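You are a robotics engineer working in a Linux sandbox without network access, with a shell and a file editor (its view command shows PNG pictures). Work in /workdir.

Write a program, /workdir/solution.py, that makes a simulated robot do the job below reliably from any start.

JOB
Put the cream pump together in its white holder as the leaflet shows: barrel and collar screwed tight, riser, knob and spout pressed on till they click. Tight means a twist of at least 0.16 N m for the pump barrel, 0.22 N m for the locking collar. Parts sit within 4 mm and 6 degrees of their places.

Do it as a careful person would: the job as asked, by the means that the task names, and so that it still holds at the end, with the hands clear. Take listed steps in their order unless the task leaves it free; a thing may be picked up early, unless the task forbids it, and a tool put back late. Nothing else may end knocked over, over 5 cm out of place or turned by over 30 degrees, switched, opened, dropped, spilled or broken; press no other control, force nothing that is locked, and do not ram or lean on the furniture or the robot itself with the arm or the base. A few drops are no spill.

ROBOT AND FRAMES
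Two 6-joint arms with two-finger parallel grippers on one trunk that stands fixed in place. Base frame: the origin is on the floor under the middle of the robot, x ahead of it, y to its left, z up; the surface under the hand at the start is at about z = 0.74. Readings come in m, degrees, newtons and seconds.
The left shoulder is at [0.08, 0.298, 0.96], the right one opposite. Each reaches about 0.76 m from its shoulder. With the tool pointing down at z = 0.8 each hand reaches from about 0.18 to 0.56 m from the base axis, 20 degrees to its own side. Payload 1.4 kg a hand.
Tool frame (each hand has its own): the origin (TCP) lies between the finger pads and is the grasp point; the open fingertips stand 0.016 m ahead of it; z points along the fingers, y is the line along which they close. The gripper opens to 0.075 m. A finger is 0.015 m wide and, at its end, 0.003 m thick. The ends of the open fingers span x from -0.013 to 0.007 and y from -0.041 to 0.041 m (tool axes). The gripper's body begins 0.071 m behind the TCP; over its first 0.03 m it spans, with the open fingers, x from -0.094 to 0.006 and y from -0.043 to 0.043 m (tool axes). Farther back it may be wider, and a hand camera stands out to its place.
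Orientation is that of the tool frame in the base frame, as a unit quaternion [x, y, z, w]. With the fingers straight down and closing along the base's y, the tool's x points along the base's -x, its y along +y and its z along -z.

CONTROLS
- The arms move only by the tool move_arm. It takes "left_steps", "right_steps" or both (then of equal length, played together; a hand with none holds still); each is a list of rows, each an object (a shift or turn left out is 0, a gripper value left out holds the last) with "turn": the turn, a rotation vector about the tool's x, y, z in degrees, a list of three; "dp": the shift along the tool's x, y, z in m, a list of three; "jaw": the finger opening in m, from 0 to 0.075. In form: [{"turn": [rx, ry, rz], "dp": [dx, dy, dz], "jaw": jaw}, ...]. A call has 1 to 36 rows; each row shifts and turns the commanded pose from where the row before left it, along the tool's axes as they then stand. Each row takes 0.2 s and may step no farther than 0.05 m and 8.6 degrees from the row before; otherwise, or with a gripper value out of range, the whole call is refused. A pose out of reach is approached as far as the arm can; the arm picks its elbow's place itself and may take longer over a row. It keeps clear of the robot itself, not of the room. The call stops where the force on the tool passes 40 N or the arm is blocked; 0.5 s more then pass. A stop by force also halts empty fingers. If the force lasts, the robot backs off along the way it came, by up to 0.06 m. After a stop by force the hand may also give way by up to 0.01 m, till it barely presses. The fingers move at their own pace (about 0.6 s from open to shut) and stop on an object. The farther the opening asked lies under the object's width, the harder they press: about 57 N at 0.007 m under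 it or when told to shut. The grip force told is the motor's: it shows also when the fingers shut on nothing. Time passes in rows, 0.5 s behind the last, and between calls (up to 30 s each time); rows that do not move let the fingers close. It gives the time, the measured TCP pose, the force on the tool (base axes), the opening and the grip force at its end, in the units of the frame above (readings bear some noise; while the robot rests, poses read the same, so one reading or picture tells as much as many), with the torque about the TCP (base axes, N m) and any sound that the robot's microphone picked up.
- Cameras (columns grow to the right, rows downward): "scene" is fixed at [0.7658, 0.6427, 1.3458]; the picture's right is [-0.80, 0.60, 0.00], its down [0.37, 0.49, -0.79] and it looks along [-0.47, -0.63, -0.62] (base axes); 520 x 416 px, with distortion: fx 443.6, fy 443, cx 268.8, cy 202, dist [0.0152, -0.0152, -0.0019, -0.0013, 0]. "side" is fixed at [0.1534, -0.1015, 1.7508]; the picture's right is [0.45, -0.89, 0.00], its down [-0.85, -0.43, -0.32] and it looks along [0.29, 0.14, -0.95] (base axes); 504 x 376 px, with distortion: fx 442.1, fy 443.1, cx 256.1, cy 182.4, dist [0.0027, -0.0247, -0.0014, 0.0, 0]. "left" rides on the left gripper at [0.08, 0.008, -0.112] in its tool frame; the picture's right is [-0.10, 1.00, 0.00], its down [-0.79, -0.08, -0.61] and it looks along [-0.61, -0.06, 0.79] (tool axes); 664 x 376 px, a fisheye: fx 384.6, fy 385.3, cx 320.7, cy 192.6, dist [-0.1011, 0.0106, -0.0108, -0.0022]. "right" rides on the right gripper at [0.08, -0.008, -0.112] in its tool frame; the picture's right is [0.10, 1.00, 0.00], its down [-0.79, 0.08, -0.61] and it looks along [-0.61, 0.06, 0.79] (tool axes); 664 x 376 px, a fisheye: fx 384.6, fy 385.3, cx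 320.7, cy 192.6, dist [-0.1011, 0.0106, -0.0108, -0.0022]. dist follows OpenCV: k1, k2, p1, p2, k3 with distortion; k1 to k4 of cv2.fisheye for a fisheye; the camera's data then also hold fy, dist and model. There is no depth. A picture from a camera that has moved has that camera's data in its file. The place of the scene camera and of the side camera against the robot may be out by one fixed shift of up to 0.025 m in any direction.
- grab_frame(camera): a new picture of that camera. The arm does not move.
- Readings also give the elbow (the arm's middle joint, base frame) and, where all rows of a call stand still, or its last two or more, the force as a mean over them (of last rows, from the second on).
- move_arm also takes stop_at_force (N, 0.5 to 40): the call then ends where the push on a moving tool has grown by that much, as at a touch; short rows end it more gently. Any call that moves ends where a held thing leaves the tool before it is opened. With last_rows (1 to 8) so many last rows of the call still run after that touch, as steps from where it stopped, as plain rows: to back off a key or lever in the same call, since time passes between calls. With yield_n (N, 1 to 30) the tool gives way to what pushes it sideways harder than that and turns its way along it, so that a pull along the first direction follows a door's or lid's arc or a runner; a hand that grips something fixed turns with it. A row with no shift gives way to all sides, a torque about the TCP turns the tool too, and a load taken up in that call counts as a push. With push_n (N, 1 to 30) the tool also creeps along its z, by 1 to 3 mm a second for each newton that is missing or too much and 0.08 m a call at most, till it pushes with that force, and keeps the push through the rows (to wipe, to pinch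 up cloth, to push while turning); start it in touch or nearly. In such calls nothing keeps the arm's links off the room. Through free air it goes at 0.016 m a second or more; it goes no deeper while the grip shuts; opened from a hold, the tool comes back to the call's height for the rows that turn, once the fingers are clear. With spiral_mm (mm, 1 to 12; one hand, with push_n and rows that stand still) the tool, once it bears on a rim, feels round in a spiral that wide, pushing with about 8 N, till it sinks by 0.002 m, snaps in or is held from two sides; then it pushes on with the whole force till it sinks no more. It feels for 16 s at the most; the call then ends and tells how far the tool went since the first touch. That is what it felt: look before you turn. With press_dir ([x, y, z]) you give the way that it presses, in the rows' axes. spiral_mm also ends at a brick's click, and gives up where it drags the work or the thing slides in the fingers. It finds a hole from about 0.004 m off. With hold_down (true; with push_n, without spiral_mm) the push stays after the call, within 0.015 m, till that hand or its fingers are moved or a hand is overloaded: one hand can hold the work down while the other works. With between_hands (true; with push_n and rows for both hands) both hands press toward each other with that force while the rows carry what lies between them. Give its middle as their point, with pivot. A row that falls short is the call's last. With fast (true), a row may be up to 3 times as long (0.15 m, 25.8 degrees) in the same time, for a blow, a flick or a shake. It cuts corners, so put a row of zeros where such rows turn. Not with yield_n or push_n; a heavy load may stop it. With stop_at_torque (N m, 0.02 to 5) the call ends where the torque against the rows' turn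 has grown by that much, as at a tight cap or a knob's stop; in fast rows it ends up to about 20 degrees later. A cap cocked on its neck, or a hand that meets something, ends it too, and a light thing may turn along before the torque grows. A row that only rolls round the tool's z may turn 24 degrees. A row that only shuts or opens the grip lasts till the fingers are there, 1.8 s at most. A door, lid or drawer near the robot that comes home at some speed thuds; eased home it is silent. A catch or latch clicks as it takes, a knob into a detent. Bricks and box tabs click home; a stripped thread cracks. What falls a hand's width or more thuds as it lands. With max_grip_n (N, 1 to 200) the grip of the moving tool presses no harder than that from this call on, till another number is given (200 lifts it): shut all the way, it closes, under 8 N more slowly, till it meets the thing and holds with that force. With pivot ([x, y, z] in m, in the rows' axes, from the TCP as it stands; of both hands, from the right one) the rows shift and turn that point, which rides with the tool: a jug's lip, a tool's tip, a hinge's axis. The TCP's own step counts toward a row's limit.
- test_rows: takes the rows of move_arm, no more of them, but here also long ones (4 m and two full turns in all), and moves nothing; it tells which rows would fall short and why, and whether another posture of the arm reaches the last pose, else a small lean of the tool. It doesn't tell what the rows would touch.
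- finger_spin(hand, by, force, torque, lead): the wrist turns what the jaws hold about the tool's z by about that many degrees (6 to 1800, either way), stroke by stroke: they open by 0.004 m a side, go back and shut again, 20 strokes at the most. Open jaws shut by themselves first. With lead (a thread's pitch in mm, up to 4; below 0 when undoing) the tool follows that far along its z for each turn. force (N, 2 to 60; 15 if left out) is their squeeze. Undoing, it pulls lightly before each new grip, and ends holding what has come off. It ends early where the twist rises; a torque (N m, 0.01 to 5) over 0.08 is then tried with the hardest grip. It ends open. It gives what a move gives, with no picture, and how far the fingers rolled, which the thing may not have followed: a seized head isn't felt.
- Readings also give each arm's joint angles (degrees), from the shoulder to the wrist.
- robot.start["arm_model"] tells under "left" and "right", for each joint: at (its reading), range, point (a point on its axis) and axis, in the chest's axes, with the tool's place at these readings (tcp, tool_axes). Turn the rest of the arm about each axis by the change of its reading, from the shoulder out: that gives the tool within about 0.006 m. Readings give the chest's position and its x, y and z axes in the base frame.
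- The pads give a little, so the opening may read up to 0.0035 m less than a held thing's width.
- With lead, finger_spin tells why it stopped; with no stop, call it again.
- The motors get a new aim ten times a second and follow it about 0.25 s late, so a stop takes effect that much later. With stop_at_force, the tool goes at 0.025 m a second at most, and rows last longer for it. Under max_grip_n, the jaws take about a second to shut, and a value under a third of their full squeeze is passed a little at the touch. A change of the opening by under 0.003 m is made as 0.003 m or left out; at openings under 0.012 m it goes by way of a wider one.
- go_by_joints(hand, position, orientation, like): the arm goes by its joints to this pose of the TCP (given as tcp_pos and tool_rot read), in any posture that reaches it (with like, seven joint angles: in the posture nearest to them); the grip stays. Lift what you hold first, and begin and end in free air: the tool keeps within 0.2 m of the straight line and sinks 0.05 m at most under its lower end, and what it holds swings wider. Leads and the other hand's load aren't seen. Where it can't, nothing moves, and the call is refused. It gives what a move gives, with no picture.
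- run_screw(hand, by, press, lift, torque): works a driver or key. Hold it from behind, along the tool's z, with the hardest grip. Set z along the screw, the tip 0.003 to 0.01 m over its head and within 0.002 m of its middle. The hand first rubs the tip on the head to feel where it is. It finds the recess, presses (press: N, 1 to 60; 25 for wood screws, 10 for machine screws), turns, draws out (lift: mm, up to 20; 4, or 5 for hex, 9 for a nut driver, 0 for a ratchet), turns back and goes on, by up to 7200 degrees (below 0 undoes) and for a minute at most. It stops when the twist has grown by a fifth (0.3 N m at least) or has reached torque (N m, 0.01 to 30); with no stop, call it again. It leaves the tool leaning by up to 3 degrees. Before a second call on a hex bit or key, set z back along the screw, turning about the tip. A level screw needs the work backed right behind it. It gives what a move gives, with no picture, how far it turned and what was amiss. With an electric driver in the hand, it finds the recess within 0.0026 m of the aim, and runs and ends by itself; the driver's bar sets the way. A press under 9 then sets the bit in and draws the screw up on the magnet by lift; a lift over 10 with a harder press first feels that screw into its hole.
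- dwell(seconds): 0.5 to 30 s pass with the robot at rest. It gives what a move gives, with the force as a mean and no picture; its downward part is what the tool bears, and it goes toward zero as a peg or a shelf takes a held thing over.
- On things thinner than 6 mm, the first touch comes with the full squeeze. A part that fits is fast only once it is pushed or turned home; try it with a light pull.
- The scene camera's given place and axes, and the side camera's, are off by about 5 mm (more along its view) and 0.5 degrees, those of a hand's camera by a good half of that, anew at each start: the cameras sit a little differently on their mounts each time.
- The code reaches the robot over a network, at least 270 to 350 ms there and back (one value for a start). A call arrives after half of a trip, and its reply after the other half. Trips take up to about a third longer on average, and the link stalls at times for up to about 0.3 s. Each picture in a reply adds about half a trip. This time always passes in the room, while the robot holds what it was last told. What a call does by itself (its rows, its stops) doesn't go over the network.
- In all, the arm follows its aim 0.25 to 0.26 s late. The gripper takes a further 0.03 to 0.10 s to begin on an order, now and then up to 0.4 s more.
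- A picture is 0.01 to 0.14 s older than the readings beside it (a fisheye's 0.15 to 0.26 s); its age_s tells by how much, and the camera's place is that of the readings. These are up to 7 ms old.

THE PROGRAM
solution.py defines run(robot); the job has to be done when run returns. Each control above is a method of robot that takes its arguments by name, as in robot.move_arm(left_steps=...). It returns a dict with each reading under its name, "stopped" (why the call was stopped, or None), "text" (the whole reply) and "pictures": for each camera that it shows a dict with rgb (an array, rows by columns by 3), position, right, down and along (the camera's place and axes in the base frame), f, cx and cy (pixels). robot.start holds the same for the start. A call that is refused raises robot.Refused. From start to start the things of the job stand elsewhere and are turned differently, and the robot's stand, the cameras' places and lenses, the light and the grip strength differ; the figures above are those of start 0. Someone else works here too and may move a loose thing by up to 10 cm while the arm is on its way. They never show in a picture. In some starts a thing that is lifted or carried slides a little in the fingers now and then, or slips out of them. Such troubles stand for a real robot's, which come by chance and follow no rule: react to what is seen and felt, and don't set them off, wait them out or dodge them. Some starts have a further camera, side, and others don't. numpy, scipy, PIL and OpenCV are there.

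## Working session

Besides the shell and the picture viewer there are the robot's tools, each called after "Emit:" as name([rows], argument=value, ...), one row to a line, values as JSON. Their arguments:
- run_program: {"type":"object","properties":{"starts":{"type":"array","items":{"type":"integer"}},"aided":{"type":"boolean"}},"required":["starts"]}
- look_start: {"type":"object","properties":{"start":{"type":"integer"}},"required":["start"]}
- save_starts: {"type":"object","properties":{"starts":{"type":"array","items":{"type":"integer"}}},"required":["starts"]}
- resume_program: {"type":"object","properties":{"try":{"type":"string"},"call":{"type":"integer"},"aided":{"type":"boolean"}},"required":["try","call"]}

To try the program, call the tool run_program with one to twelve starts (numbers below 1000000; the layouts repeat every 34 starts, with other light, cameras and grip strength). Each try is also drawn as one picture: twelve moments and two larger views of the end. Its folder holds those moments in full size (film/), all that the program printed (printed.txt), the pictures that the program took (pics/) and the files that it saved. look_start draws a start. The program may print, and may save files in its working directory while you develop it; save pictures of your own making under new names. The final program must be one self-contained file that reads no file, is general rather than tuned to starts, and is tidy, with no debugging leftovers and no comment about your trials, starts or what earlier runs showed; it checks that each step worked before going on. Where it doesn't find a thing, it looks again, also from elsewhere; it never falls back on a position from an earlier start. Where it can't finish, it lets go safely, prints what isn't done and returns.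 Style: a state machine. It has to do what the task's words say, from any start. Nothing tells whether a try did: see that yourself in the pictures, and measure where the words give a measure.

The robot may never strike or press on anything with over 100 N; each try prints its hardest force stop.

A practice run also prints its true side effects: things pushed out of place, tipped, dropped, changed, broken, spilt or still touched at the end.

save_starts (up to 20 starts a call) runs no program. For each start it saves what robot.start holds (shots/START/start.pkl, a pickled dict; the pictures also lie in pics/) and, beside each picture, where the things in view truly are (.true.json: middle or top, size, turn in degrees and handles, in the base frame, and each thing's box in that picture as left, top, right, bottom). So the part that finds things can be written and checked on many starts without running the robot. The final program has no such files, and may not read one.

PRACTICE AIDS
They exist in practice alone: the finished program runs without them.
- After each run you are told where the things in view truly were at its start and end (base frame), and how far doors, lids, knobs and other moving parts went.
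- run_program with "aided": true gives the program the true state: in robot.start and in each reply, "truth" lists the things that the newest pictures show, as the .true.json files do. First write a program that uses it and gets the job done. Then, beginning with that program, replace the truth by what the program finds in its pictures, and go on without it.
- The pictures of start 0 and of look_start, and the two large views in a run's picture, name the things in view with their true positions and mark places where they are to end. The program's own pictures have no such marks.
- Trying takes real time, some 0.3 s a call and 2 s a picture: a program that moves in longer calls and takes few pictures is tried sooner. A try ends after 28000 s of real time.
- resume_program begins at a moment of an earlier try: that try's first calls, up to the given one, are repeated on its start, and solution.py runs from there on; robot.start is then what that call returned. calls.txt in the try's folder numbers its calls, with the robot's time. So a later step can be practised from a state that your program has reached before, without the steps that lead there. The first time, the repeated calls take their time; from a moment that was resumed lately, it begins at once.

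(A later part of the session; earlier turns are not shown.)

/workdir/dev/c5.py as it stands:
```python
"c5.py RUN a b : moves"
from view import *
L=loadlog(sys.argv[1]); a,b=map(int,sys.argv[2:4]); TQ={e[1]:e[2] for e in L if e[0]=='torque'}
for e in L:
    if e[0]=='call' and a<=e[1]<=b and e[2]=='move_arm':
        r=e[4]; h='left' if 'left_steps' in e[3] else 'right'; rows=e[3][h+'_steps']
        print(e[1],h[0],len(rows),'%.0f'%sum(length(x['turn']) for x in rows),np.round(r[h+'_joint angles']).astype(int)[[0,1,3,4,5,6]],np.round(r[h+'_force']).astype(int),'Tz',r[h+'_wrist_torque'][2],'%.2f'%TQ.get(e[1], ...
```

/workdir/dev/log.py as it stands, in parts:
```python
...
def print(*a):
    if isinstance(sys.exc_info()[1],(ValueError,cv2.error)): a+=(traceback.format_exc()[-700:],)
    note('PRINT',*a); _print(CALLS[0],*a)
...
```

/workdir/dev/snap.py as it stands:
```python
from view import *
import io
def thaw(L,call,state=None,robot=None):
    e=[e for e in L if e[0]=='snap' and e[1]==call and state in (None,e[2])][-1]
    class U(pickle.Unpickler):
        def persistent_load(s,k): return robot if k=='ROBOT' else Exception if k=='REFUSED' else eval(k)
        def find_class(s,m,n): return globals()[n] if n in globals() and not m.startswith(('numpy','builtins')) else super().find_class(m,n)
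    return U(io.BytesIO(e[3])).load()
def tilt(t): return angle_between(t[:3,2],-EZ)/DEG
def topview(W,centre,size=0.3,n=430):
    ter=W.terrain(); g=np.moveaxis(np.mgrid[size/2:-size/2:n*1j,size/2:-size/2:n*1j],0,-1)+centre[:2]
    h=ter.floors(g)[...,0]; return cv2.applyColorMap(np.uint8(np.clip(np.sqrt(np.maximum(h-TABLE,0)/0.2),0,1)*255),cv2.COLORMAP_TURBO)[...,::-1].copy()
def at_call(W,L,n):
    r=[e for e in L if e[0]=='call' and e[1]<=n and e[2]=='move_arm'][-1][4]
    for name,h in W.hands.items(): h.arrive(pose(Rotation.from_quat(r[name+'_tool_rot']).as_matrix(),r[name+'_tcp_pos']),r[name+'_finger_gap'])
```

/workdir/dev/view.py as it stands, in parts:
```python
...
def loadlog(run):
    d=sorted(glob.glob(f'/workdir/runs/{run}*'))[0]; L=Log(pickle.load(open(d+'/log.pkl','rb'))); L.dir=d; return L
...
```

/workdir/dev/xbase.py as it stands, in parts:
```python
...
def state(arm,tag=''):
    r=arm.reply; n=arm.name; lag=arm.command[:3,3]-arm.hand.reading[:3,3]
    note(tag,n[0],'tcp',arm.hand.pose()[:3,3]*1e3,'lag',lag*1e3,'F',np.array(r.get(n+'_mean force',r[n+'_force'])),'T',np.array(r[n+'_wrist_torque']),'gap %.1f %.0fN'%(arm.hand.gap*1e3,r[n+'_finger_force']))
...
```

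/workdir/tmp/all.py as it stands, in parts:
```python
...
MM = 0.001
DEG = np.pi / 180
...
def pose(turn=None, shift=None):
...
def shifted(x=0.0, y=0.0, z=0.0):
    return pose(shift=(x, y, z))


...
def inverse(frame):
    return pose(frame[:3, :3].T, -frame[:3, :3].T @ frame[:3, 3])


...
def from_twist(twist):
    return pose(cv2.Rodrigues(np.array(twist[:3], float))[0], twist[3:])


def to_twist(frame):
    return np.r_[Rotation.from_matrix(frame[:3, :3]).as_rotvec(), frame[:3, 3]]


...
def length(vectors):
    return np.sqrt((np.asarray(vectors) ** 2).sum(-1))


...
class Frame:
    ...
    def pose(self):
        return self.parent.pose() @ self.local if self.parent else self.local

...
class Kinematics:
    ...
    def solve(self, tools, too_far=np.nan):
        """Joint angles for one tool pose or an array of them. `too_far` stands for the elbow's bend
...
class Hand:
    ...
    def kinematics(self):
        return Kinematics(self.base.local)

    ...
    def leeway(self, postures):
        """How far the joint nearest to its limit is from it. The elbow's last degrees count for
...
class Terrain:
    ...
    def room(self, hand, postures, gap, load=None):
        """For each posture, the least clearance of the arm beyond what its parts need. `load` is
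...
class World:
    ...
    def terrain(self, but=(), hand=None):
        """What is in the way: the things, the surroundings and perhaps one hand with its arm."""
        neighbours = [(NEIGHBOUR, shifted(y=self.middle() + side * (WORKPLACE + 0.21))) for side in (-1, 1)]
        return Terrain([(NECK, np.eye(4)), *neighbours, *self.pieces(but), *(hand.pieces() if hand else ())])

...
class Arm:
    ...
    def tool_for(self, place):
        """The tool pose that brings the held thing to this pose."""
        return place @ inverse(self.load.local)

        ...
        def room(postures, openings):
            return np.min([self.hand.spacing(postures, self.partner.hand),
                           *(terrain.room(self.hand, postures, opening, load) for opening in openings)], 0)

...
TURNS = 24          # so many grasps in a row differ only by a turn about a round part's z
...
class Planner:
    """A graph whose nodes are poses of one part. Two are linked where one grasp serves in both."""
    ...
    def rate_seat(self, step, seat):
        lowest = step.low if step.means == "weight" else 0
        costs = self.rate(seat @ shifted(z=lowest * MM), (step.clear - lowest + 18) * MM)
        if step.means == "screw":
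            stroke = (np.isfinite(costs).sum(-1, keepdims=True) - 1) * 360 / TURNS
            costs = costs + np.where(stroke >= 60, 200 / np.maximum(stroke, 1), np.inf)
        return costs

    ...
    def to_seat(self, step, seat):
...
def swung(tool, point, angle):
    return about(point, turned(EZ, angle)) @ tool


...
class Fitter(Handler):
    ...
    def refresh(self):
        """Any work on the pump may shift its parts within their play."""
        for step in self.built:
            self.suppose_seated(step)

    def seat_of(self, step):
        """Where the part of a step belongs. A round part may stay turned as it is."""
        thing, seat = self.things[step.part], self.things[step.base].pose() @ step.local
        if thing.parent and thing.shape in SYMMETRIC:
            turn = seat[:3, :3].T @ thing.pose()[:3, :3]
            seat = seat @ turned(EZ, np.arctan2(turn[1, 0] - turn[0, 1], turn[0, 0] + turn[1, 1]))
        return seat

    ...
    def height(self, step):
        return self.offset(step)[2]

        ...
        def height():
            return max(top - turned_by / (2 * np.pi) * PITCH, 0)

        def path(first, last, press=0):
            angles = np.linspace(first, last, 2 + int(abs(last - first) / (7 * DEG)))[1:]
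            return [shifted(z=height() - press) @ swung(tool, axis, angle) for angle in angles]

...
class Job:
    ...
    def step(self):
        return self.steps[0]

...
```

```bash
cd /workdir/dev && python c5.py 052_start141 168 182; awk '$1>=150 && $1<=200' ../runs/052_start141/notes.txt | cut -c1-170; echo; python c5.py 052_start144 280 291;  awk '$1>=265 && $1<=295' ../runs/052_start144/notes.txt | cut -c1-170
```

```text
168 l 1 0 [ 55  24 125 -30 111  19] [ 1 -1 -2] Tz -0.04 0.00 gap 40.5 [376.2 -75.4 870.6] 
169 l 2 0 [ 55  25 126 -31 111  19] [-1  1  1] Tz -0.03 0.00 gap 40.5 [375.7 -75.  865.2] 
170 l 2 0 [ 55  26 126 -32 112  19] [-1  0  5] Tz -0.05 0.00 gap 40.5 [376.8 -74.7 861.5] 
171 l 1 0 [ 55  26 126 -33 112  19] [-3  2  6] Tz -0.1 0.00 gap 40.5 [377.7 -74.5 861.1] 
172 r 16 66 [-45 -12 108  65  91  -2] [-2  1 -2] Tz 0.02 0.00 gap 74.8 [ 236.3 -479.5 1010.7] 
173 l 3 16 [ 50  25 129 -38  94   9] [-2  2  4] Tz 0.15 0.15 gap 40.5 [378.7 -73.9 862.7] 
174 l 3 16 [ 44  26 128 -38  75  -1] [-5  6  3] Tz 0.15 0.16 gap 40.5 [378.1 -72.4 862.3] 
175 l 3 16 [ 40  28 122 -29  57 -14] [-5  5  6] Tz 0.17 0.18 gap 40.5 [378.8 -71.2 861.6] 
176 l 3 16 [ 36  32 112 -12  42 -30] [-5  3  2] Tz 0.12 0.13 gap 40.5 [380.1 -69.9 860.4] 
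177 l 3 16 [ 34  39  95  17  31 -55] [-7  2  1] Tz 0.1 0.12 gap 40.5 [381.4 -68.9 857.6] 
178 l 3 16 [ 34  53  67  59  28 -87] [-11   3   0] Tz 0.07 0.10 gap 40.5 [383.8 -68.7 855.1] 
179 l 1 0 [ 34  53  66  60  28 -87] [-7  2 -4] Tz 0.05 0.00 gap 40.5 [384.  -68.6 856.9] 
180 l 1 0 [ 34  53  66  60  28 -88] [-3  1  0] Tz -0.03 0.00 gap 51.3 [385.7 -70.2 858.6] 
181 l 23 156 [ 64  56  60  67 150 104] [-1  5  0] Tz -0.01 0.00 gap 51.3 [383.2 -82.8 861. ] 
182 l 2 1 [ 64  56  60  67 150 104] [-2  4 -1] Tz -0.01 0.00 gap 51.6 [384.4 -83.5 864.2] 
150     look l barrel 0.63/89 barrel [266. -53. 761.] t89 y148
152     look l barrel 0.65/93 barrel [266. -53. 761.] t89 y148
153   < grip strain [-0.4 -1.   0.1] F [-3.  3.  1.] gap 40.5 off [-0.1 -0.  -0.3  0.  -0.3  1. ]
155     look l barrel 0.70/87 [-90.4 -91.3  52.4  60.3   0.5  40.5]
155 == insert barrel t=313 cpu=70 mem=284
157     look l barrel 0.73/86 [-90.2 -91.2  52.6  60.5   0.5  40.4]
158     look l body 0.77/33 barrel 0.73/86 [  0.6   3.  149.8 -34.5  -6.5  43.9]
159   < watch right True
160     look r body 0.60/64 barrel 0.63/43 [  1.7   3.4 149.9 -35.8  -7.5  43.5]
164     look l body 0.76/35 barrel 0.72/86 [ -0.4  -0.2 149.8 -29.   -0.8  36.5]
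165     look r body 0.57/57 barrel 0.65/38 [ -0.4  -0.2 149.8 -29.1  -0.9  36.3]
168   < align None [-0.1 -0.  -0.  -0.3 -0.4 18.5] strain [ 0.  -0.2  0.1] F [ 1. -1. -2.] gap 40.5
168   < offer None [-0.1 -0.  -0.  -0.3 -0.4 18.5] strain [ 0.  -0.2  0.1] F [ 1. -1. -2.] gap 40.5
171   < lower True [-0.3 -0.1 -0.   1.4 -1.7  9. ] strain [1.6 0.7 2.6] F [-3.  2.  6.] gap 40.5
171 == fasten barrel t=338 cpu=72 mem=284
181 PRINT Setback: the left hand met something.
181 == recover barrel t=359 cpu=73 mem=284
181 == check barrel t=359 cpu=73 mem=284
185   < watch left True
186     look l body 0.63/39 barrel 0.65/130 [ -0.7   0.8   0.  -29.6  -0.   29. ]
187   < watch left True
188     look l body 0.72/63 barrel 0.67/135 [ -0.   -0.1  -0.  -28.9   1.1  27.6]
189   < watch left True
190     look l body 0.69/28 barrel 0.64/134 [ -0.1   0.5  -0.  -29.1   0.3  28.5]
190   < measure True [-0.1  0.5  0.  -0.1  0.3  8.3] strain [-0.  -0.1  0.1] F [ 0. -0.  2.] gap 75.1
190 == regrip barrel t=388 cpu=77 mem=284
194     look r barrel 0.67/103 barrel [387. -72. 826.] t1 y7
196     look r barrel 0.69/152 barrel [388. -72. 826.] t1 y7
198     look r barrel 0.67/161 barrel [388. -72. 826.] t1 y7
199   < grip strain [ 0.7 -0.7 -0.4] F [0. 0. 0.] gap 39.4 off [ 0.2  0.1 -0.2 -0.9  1.5  0. ]
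199 == fasten barrel t=413 cpu=79 mem=284

280 l 1 0 [ 29  29 136 -46  46 -15] [ 0  0 -5] Tz 0.04 0.00 gap 40.3 [379.8  -3.3 836.9] 
283 l 1 0 [ 29  29 136 -47  46 -15] [ 3 -2 -5] Tz -0.02 0.00 gap 40.3 [380.2  -2.7 837.7] 
284 l 2 0 [ 29  30 136 -48  46 -15] [-2  2  0] Tz -0.05 0.00 gap 40.3 [379.7  -2.7 832.2] 
285 l 2 0 [ 29  32 136 -50  46 -14] [-4  3  3] Tz -0.04 0.00 gap 40.3 [379.8  -3.6 828.1] 
286 l 1 0 [ 29  32 136 -50  46 -14] [-1  2  5] Tz 0.02 0.00 gap 40.3 [379.7  -3.7 827.9] 
287 r 19 35 [-46 -12 109  65  90  -2] [ 2 -2 -1] Tz -0.02 0.00 gap 75.1 [ 233.1 -480.8 1006. ] 
288 l 1 0 [ 29  32 136 -50  46 -14] [-2  0 -3] Tz 0.04 0.00 gap 40.3 [380.6  -3.6 828.4] 
289 l 1 0 [ 29  32 136 -50  46 -14] [ 1 -1  1] Tz 0.05 0.00 gap 51.4 [382.5  -5.4 830.4] 
290 l 16 113 [ 62  58  68  74 157 113] [-2  9  0] Tz -0.04 0.00 gap 51.4 [387.5 -17.5 837.8] 
291 l 2 1 [ 62  57  68  74 158 113] [-1  5 -1] Tz 0.02 0.00 gap 51.4 [387.6 -18.4 841.3] 
265     look l body 0.44/18 barrel 0.68/82 [ -0.4   2.8 121.  -34.2  -3.9  42.6]
266   < watch right True
267     look r body 0.59/43 barrel 0.62/83 [ -3.3   6.4 121.  -34.7  -7.2  43. ]
271     look l body 0.54/28 barrel 0.69/83 [  2.3  -3.1 120.8 -28.8   2.   37.8]
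272     look r body 0.61/40 barrel 0.67/83 [  2.3  -2.4 121.1 -29.5   1.7  37.3]
276     look l body 0.51/29 barrel 0.68/83 [  0.2  -0.6 120.7 -28.6  -0.4  38.2]
277     look r body 0.61/40 barrel 0.66/84 [  0.1  -0.4 120.8 -28.   -0.3  38.1]
281     look l body 0.55/27 barrel 0.68/83 [ -0.    0.3 120.9 -29.6  -0.7  37.9]
282     look r body 0.61/40 barrel 0.65/83 [ -0.1   0.4 120.9 -29.3  -0.7  37.9]
283   < align None [-0.2  0.  -0.  -0.1  0.2 18.7] strain [-0.1  0.1  0.2] F [ 3. -2. -5.] gap 40.3
283   < offer None [-0.2  0.  -0.  -0.1  0.2 18.7] strain [-0.1  0.1  0.2] F [ 3. -2. -5.] gap 40.3
286   < lower True [-0.5  0.3  0.  -1.4 -0.6  8.8] strain [-0.6 -0.8  2.8] F [-1.  2.  5.] gap 40.3
286 == fasten barrel t=654 cpu=128 mem=296
290 PRINT Setback: the left hand met something.
290 == recover barrel t=665 cpu=128 mem=296
290 == check barrel t=665 cpu=128 mem=296
295   < watch left True
```

```bash
cd /workdir/dev && cat > c9.py <<'EOF'
"strain change over the back swings"
from view import *
import glob,os
rows_=[]
for d in sorted(glob.glob('../runs/'+sys.argv[1]+'_start*')):
    L=loadlog(os.path.basename(d)); state=''; cmd={}; prev={}
    for e in L:
        if e[0]=='note' and e[2].startswith('== '): state=e[2].split()[1]+' '+e[2].split()[2]
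        if e[0]=='call' and e[2]=='move_arm':
            r=e[4]; h='left' if 'left_steps' in e[3] else 'right'; rows=e[3][h+'_steps']
            R=pose(Rotation.from_quat(r[h+'_tool_rot']).as_matrix(),r[h+'_tcp_pos'])
            if h not in cmd or r['stopped']: cmd[h]=R.copy(); prev[h]=(np.zeros(3),0); continue
            for x in rows: cmd[h]=cmd[h]@from_twist(np.r_[np.array(x['turn'])*DEG,x['dp']])
            s=(R[:3,3]-cmd[h][:3,3])*1e3; a=length(to_twist(inverse(cmd[h])@R)[:3])/DEG
            if state.startswith('fasten') and state.split()[1] in('barrel','collar') and sum(length(x['turn']) for x in rows)>35 and r[h+'_finger_gap']>0.046 and r[h+'_finger_gap']<0.065 and len(rows)>5 and abs(r[h+'_finger_force'])<5:
                rows_.append((length(s-prev[h][0]),length(r[h+'_force']),a,d[-3:],e[1],state,(s-prev[h][0]).round()))
            prev[h]=(s,a)
rows_.sort(key=lambda r:-r[0])
print(len(rows_),np.percentile([r[0] for r in rows_],[50,90,99]).round(1),np.percentile([r[1] for r in rows_],[50,90,99,100]).round(1))
for r in rows_[:8]: print('%.1f F%.0f a%.1f'%r[:3],*r[3:])
EOF
python c9.py 052
```

```text
168 [1.8 3.3 4.6] [ 8.5 11.4 12.8 13.1]
5.0 F9 a1.0 144 290 fasten barrel [0. 2. 5.]
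4.6 F11 a0.7 143 687 fasten collar [-3.  3. -2.]
4.6 F12 a0.8 142 240 fasten barrel [ 1. -1.  4.]
4.5 F10 a1.2 136 579 fasten collar [-2.  2. -4.]
4.2 F5 a0.2 147 204 fasten barrel [1. 0. 4.]
4.2 F8 a0.5 138 641 fasten collar [ 1.  4. -0.]
4.2 F5 a3.3 141 308 fasten barrel [2. 4. 1.]
4.2 F2 a0.8 144 690 fasten collar [-1.  4.  1.]
```

```bash
cd /workdir && grep -n -B22 -A8 "no room to turn" runs/052_start145/notes.txt | cut -c1-170 | head -50; grep -n -B8 -A3 "no room to grip" runs/052_start139/notes.txt | cut -c1-170
```

```text
97-165   < measure True [0. 0. 0. 0. 0. 0.] strain [-0.6 -0.8  0.5] F [-1.  0.  2.] gap 75.1
98-165 == advance second ball t=333 cpu=74 mem=277
99-165 PRINT The second ball is in place.
100-165 == plan barrel t=333 cpu=74 mem=277
101-165   plan barrel [555. -40. 762.] t91 y-88 | right cost 5.5 at [ 0.  0. 70.] tilt 41>50 seat
102-165 == fetch barrel t=333 cpu=80 mem=278
103-168     look r barrel 0.67/75 barrel [555. -40. 762.] t90 y-88
104-170     look r barrel 0.67/140 barrel [556. -40. 762.] t90 y-88
105-172     look r barrel 0.63/149 barrel [556. -41. 761.] t91 y-89
106-173   < grip strain [ 1.7 -0.1  0.4] F [-1. -0.  1.] gap 40.5 off [-0.4 -0.  -0.1 -0.  -0.7  2. ]
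107-175     look r barrel 0.59/156 [-97.9  97.7 -45.3 -52.   -0.   49.8]
108-175 == insert barrel t=355 cpu=81 mem=278
109-177     look r barrel 0.52/155 [-97.8  97.4 -45.2 -52.6  -0.2  50. ]
110-178     look r body 0.39/27 barrel 0.53/155 [  2.3  -0.3 -74.9 -26.4   2.3  45.3]
111-179   < watch left True
112-180     look l body 0.64/63 barrel 0.68/49 [  1.4   0.1 -75.1 -26.3   3.2  46.7]
113-184     look r body 0.42/30 barrel 0.58/155 [  0.6  -0.  -75.1 -28.9   1.1  38.5]
114-185     look l body 0.60/55 barrel 0.67/53 [  0.5   0.2 -75.1 -29.3   1.5  39.1]
115-187   < align None [ 0.1 -0.2  0.  -0.1  0.2 18.2] strain [0.1 0.  0. ] F [-6.  0. -1.] gap 40.5
116-187   < offer None [ 0.1 -0.2  0.  -0.1  0.2 18.2] strain [0.1 0.  0. ] F [-6.  0. -1.] gap 40.5
117-189   < lower True [-0.5 -0.2 -0.   1.1 -1.4  9.4] strain [-1.2  0.4  2.4] F [-3. -1.  3.] gap 40.5
118-189 == fasten barrel t=381 cpu=84 mem=278
119:190 PRINT Setback: no room to turn the barrel.
120-190 == recover barrel t=386 cpu=84 mem=278
121-190 == check barrel t=386 cpu=84 mem=278
122-195   < watch right True
123-196     look r body 0.64/67 barrel 0.13/119 [  0.    0.    0.  -29.   -0.   20.2]
124-197   < watch right True
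125-198     look r body 0.63/11 barrel 0.18/128 [  0.    0.    0.  -29.   -0.   20.2]
126-200   < watch right True
127-201     look r body 0.61/60 barrel 0.10/132 [  0.    0.    0.  -29.    0.   20.2]
14-44      cover [ 471. -382.  747.] t0 y24
15-44      collar [358. 108. 749.] t0 y-0
16-44      knob [570. -26. 751.] t0 y-0
17-44      spout [ 441. -255.  778.] t0 y-90
18-44 == plan body t=107 cpu=45 mem=264
19-44   plan second ball [456. 117. 754.] t0 y0 | left cost 2.9 at [0. 0. 7.] tilt 30>30 ('to', array([410., 236., 748.]), np.float64(1.0))
20-44 == fetch body t=107 cpu=46 mem=265
21-46     look l 
22:46 PRINT Setback: no room to grip the second ball.
23-46 == recover body t=142 cpu=47 mem=265
24-46 == survey body t=142 cpu=47 mem=265
25-84      holder [491.  53. 749.] t0 y-90
```

```bash
cd /workdir/dev && cat > b11.py <<'EOF'
from snap import *
L=loadlog('052_start145'); J=thaw(L,165,'plan'); W=J.world; step=J.step; c=W.things[step.part]; P=Planner(W,c)
seat=J.fitter.seat_of(step); way=P.to_seat(step,seat); r=P.rate_seat(step,seat)
k=[i for i,g in enumerate(P.grasps) if g is way.grasp][0]//TURNS
print(way.cost,r[P.hands.index(way.hand),k].round(1))
J=thaw(L,189,'fasten'); F=J.fitter; arm=J.arm; arm.partner.hand.joints=arm.partner.parking
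seat=F.seat_of(step); F.refresh(); tool,axis,top=arm.tool_for(seat),seat[:3,3],min(F.height(step),step.low*MM)
tool=shifted(z=top/2)@tool
angles=np.arange(-150,151,5)*DEG
po=arm.hand.kinematics.solve(np.array([swung(tool,axis,a) for a in angles])); le=arm.hand.leeway(po)
T=J.world.terrain([arm.load],arm.partner.hand)
for a,p,l in zip(angles,po,le):
    if l>0: print('%.0f'%(a/DEG),(p/DEG).round(),'%.1f'%(l/DEG),(T.room(arm.hand,p[None],arm.grasp.opening-2*MM)*1e3).round(1))
EOF
python b11.py
```

```text
5.4853118081382135 [5.1 4.5 6.  inf inf inf inf inf inf inf inf inf inf inf inf 4.6 5.5 inf inf inf inf inf inf inf]
-150 [ 52.  53.  83.  53.  47. -80.] 31.6 [9.4]
-145 [ 52.  49.  91.  44.  47. -87.] 31.1 [7.4]
-140 [ 52.  45.  98.  35.  47. -94.] 23.7 [5.1]
-135 [  52.   42.  104.   25.   47. -102.] 16.2 [5.]
-130 [  51.   39.  111.   17.   46. -109.] 8.6 [4.9]
-125 [  51.   36.  117.    8.   44. -117.] 1.1 [4.9]
-20 [ 11.  39. 113.  12. -47. 115.] 3.2 [15.3]
-15 [ 11.  42. 107.  21. -49. 107.] 11.1 [15.5]
-10 [ 10.  45. 101.  30. -50.  99.] 19.1 [15.3]
-5 [ 10.  49.  93.  40. -50.  91.] 27.0 [14.2]
0 [ 10.  52.  86.  49. -50.  83.] 34.6 [14.2]
5 [ 11.  57.  78.  59. -49.  76.] 25.7 [14.2]
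10 [ 11.  61.  69.  68. -48.  69.] 16.5 [14.2]
15 [ 12.  67.  59.  77. -47.  63.] 7.3 [15.3]
```

```bash
cd /workdir && cat dev/ed.py && cat dev/mock.py && cat dev/snap.py && sed -n 1,60p dev/xbase.py
```

```text
def sub(p,*pairs):
    p='/workdir/'+p; s=open(p).read()
    for a,b in pairs:
        assert a in s,(p,a[:60]); s=s.replace(a,b)
    open(p,'w').write(s)
def cut(p,a,b,new):
    "replace from marker a up to (not including) marker b (None = end)"
    p='/workdir/'+p; s=open(p).read(); i=s.index(a); j=s.index(b,i+1) if b else len(s); open(p,'w').write(s[:i]+new+s[j:])
"mock.py RUN : happy-path dry run from the first plan snapshot, with a perfect robot"
from snap import *
class Robot:
    Refused=KeyError
    def __init__(s): s.n=0; s.turn=0
    def bind(s,job):
        s.job=job; s.P={n:a.command.copy() for n,a in job.fitter.arms.items()}; s.gap={n:a.hand.gap for n,a in job.fitter.arms.items()}
    def grab_frame(s,camera):
        s.n+=1; h=s.job.world.hands[camera]; c=s.P[camera]@h.mount
        return {'pictures':{camera:{**s.pic[camera],'position':c[:3,3],'right':c[:3,0],'down':c[:3,1],'along':c[:3,2]}}}
    def move_arm(s,**k):
        s.n+=1; r={'stopped':None,'text':'','heard':''}; job=s.job
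        for n in s.P:
            for row in k.get(n+'_steps',[]):
                assert length(row['dp'])<=0.05 and length(row['turn'])<=8.6,row
                s.P[n]=s.P[n]@from_twist(np.r_[np.array(row['turn'])*DEG,row['dp']])
                if 'jaw' in row: s.gap[n]=row['jaw'] if row['jaw']>0 else (job.fitter.arms[n].grasp.width if job.fitter.arms[n].load else job.carry.grasp.width)
            r.update({n+'_tcp_pos':s.P[n][:3,3].copy(),n+'_tool_rot':Rotation.from_matrix(s.P[n][:3,:3]).as_quat(),n+'_finger_gap':s.gap[n],n+'_force':[0,0,0],n+'_wrist_torque':np.array([0,0,0.]),n+'_finger_force':50})
        st=[f.name for f in traceback.extract_stack()]
        if 'screw' in st:
            s.turn+=1
            if s.turn>75: r[job.arm.name+'_wrist_torque']=np.array([0,0,0.3+0.05*(s.turn-75)])
        else: s.turn=0
        if 'press' in st: r['heard']='snap'
        return r
import traceback
def fit(self,sights,wobble): return [Fit(seen(v.camera,t),np.diag(1/spread(0.5,0.3)**2),30,50) for v,t in sights]
World.fit=fit
import lib
lib.spot_ball=lambda w,v,b,place,reach:(9,place); lib.gleam=lambda *a:50
if __name__=='__main__':
  for run in sys.argv[1:]:
    L=loadlog(run); n=next(e[1] for e in L if e[0]=='snap' and e[2]=='plan'); R=Robot(); job=thaw(L,n,'plan',R); R.bind(job); job.troubles=(Setback,)
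    R.pic=start_of(0)['pictures']
    for a in job.fitter.arms.values(): a.parking=np.array([45*a.hand.side,-12,108,66,0,0])*DEG
    Handler.survey=lambda s,variety: None
    job.start=job.plan; job.PATIENCE=1; t0=time.time(); out=[]; _p=print
    print=lambda *a: out.append(' '.join(map(str,a)).replace(' is in place.','').replace('The ',''))
    try: job.run()
    finally: print=_p; print(run,R.n,'%.0fs'%(time.time()-t0),', '.join(out))
from view import *
import io
def thaw(L,call,state=None,robot=None):
    e=[e for e in L if e[0]=='snap' and e[1]==call and state in (None,e[2])][-1]
    class U(pickle.Unpickler):
        def persistent_load(s,k): return robot if k=='ROBOT' else Exception if k=='REFUSED' else eval(k)
        def find_class(s,m,n): return globals()[n] if n in globals() and not m.startswith(('numpy','builtins')) else super().find_class(m,n)
    return U(io.BytesIO(e[3])).load()
def tilt(t): return angle_between(t[:3,2],-EZ)/DEG
def topview(W,centre,size=0.3,n=430):
    ter=W.terrain(); g=np.moveaxis(np.mgrid[size/2:-size/2:n*1j,size/2:-size/2:n*1j],0,-1)+centre[:2]
    h=ter.floors(g)[...,0]; return cv2.applyColorMap(np.uint8(np.clip(np.sqrt(np.maximum(h-TABLE,0)/0.2),0,1)*255),cv2.COLORMAP_TURBO)[...,::-1].copy()
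def at_call(W,L,n):
    r=[e for e in L if e[0]=='call' and e[1]<=n and e[2]=='move_arm'][-1][4]
    for name,h in W.hands.items(): h.arrive(pose(Rotation.from_quat(r[name+'_tool_rot']).as_matrix(),r[name+'_tcp_pos']),r[name+'_finger_gap'])
TN={'valve body':'body','pump barrel':'barrel','riser tube':'riser','return spring':'spring','pump plunger':'plunger','cover plate':'cover','locking collar':'collar','pump knob':'knob','pump spout':'spout'}
def named(truth):
    out={}
    for t in truth:
        if t['name'] in TN: out[TN[t['name']]]=t
        elif t['name']=='valve ball': out['second ball' if 'first ball' in out else 'first ball']=t
        elif t['name']=='drying board': out['left board' if t['centre'][1]>0 else 'right board']=t
    return out
def aid(c,truth):
    for n,t in named(truth).items():
        th=c.things[n]; R=turned(EZ,t['yaw']*DEG)
        if 'board' in n: th.reset(None,shifted(*t['centre'][:2],0.748)@R); th.doubt((0.02,0.02,0.5),(0.4,0.4,0.05))
        else: th.reset(None,shifted(*t['centre'])@R@shifted(*-th.shape.centre)); th.doubt((t['tilt']+.1,t['tilt']+.1,1),(.6,.6,.6))
        th.known=True
def survey(c,robot):
    for arm in c.arms:
        h=arm.hand; c.world.match_fingers(h,Picture(robot.start['pictures'][arm.name],h.joints,h.gap))
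        arm.jaws(0.014); c.world.match_fingers(h,arm.picture())
        for q in SURVEY:
            arm.follow(joint_line(h.posture(),q*(h.side,1,1,1,h.side,h.side)))
            c.look(arm)
        arm.follow(joint_line(h.posture(),arm.parking))
def state(arm,tag=''):
    r=arm.reply; n=arm.name; lag=arm.command[:3,3]-arm.hand.reading[:3,3]
    note(tag,n[0],'tcp',arm.hand.pose()[:3,3]*1e3,'lag',lag*1e3,'F',np.array(r.get(n+'_mean force',r[n+'_force'])),'T',np.array(r[n+'_wrist_torque']),'gap %.1f %.0fN'%(arm.hand.gap*1e3,r[n+'_finger_force']))
def tr(robot,*names):
    for t in robot.truth or []:
        if any(n in t['name'] for n in names): note('   truth',t['name'],t['centre'],t['yaw'],t['tilt'],t['foot_top_z'])
def rel(a,b):
    return to_twist(inverse(a)@b)/spread(1,1)
def freeze(c,name):
    R=c.arms[0].robot
    for a in c.arms: a.robot=None; a.reply={k:v for k,v in a.reply.items() if k!='pictures'}
    import io
    class P(pickle.Pickler):
        def persistent_id(s,o):
            if isinstance(o,Shape) or (isinstance(o,type) and o.__module__==Shape.__module__):
                for k,v in globals().items():
                    if v is o: return k
            return None
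    with open(f'snap_{name}.pkl','wb') as f: P(f).dump(c)
    for a in c.arms: a.robot=R
    note('SNAP',name)
def thaw(path,robot):
    class U(pickle.Unpickler):
        def persistent_load(s,k): return globals()[k]
        def find_class(s,m,n): return globals()[n] if n in globals() and not m.startswith(('numpy','builtins')) else super().find_class(m,n)
    c=U(open(path,'rb')).load()
    for a in c.arms: a.robot=robot
    return c
def run(robot):
    robot=Spy(robot)
    try: experiment(robot)
    except Exception: note(traceback.format_exc()[-900:])
    save_log()
def resume(robot,path):
    c=thaw('/workdir/runs/'+path,robot); return c
def down(arm): return (-arm.hand.pose()[2,:3]).tolist()
def still(arm,n=1,**k):
    r=arm.play([arm.command],rest=n-1,**k); return r
```

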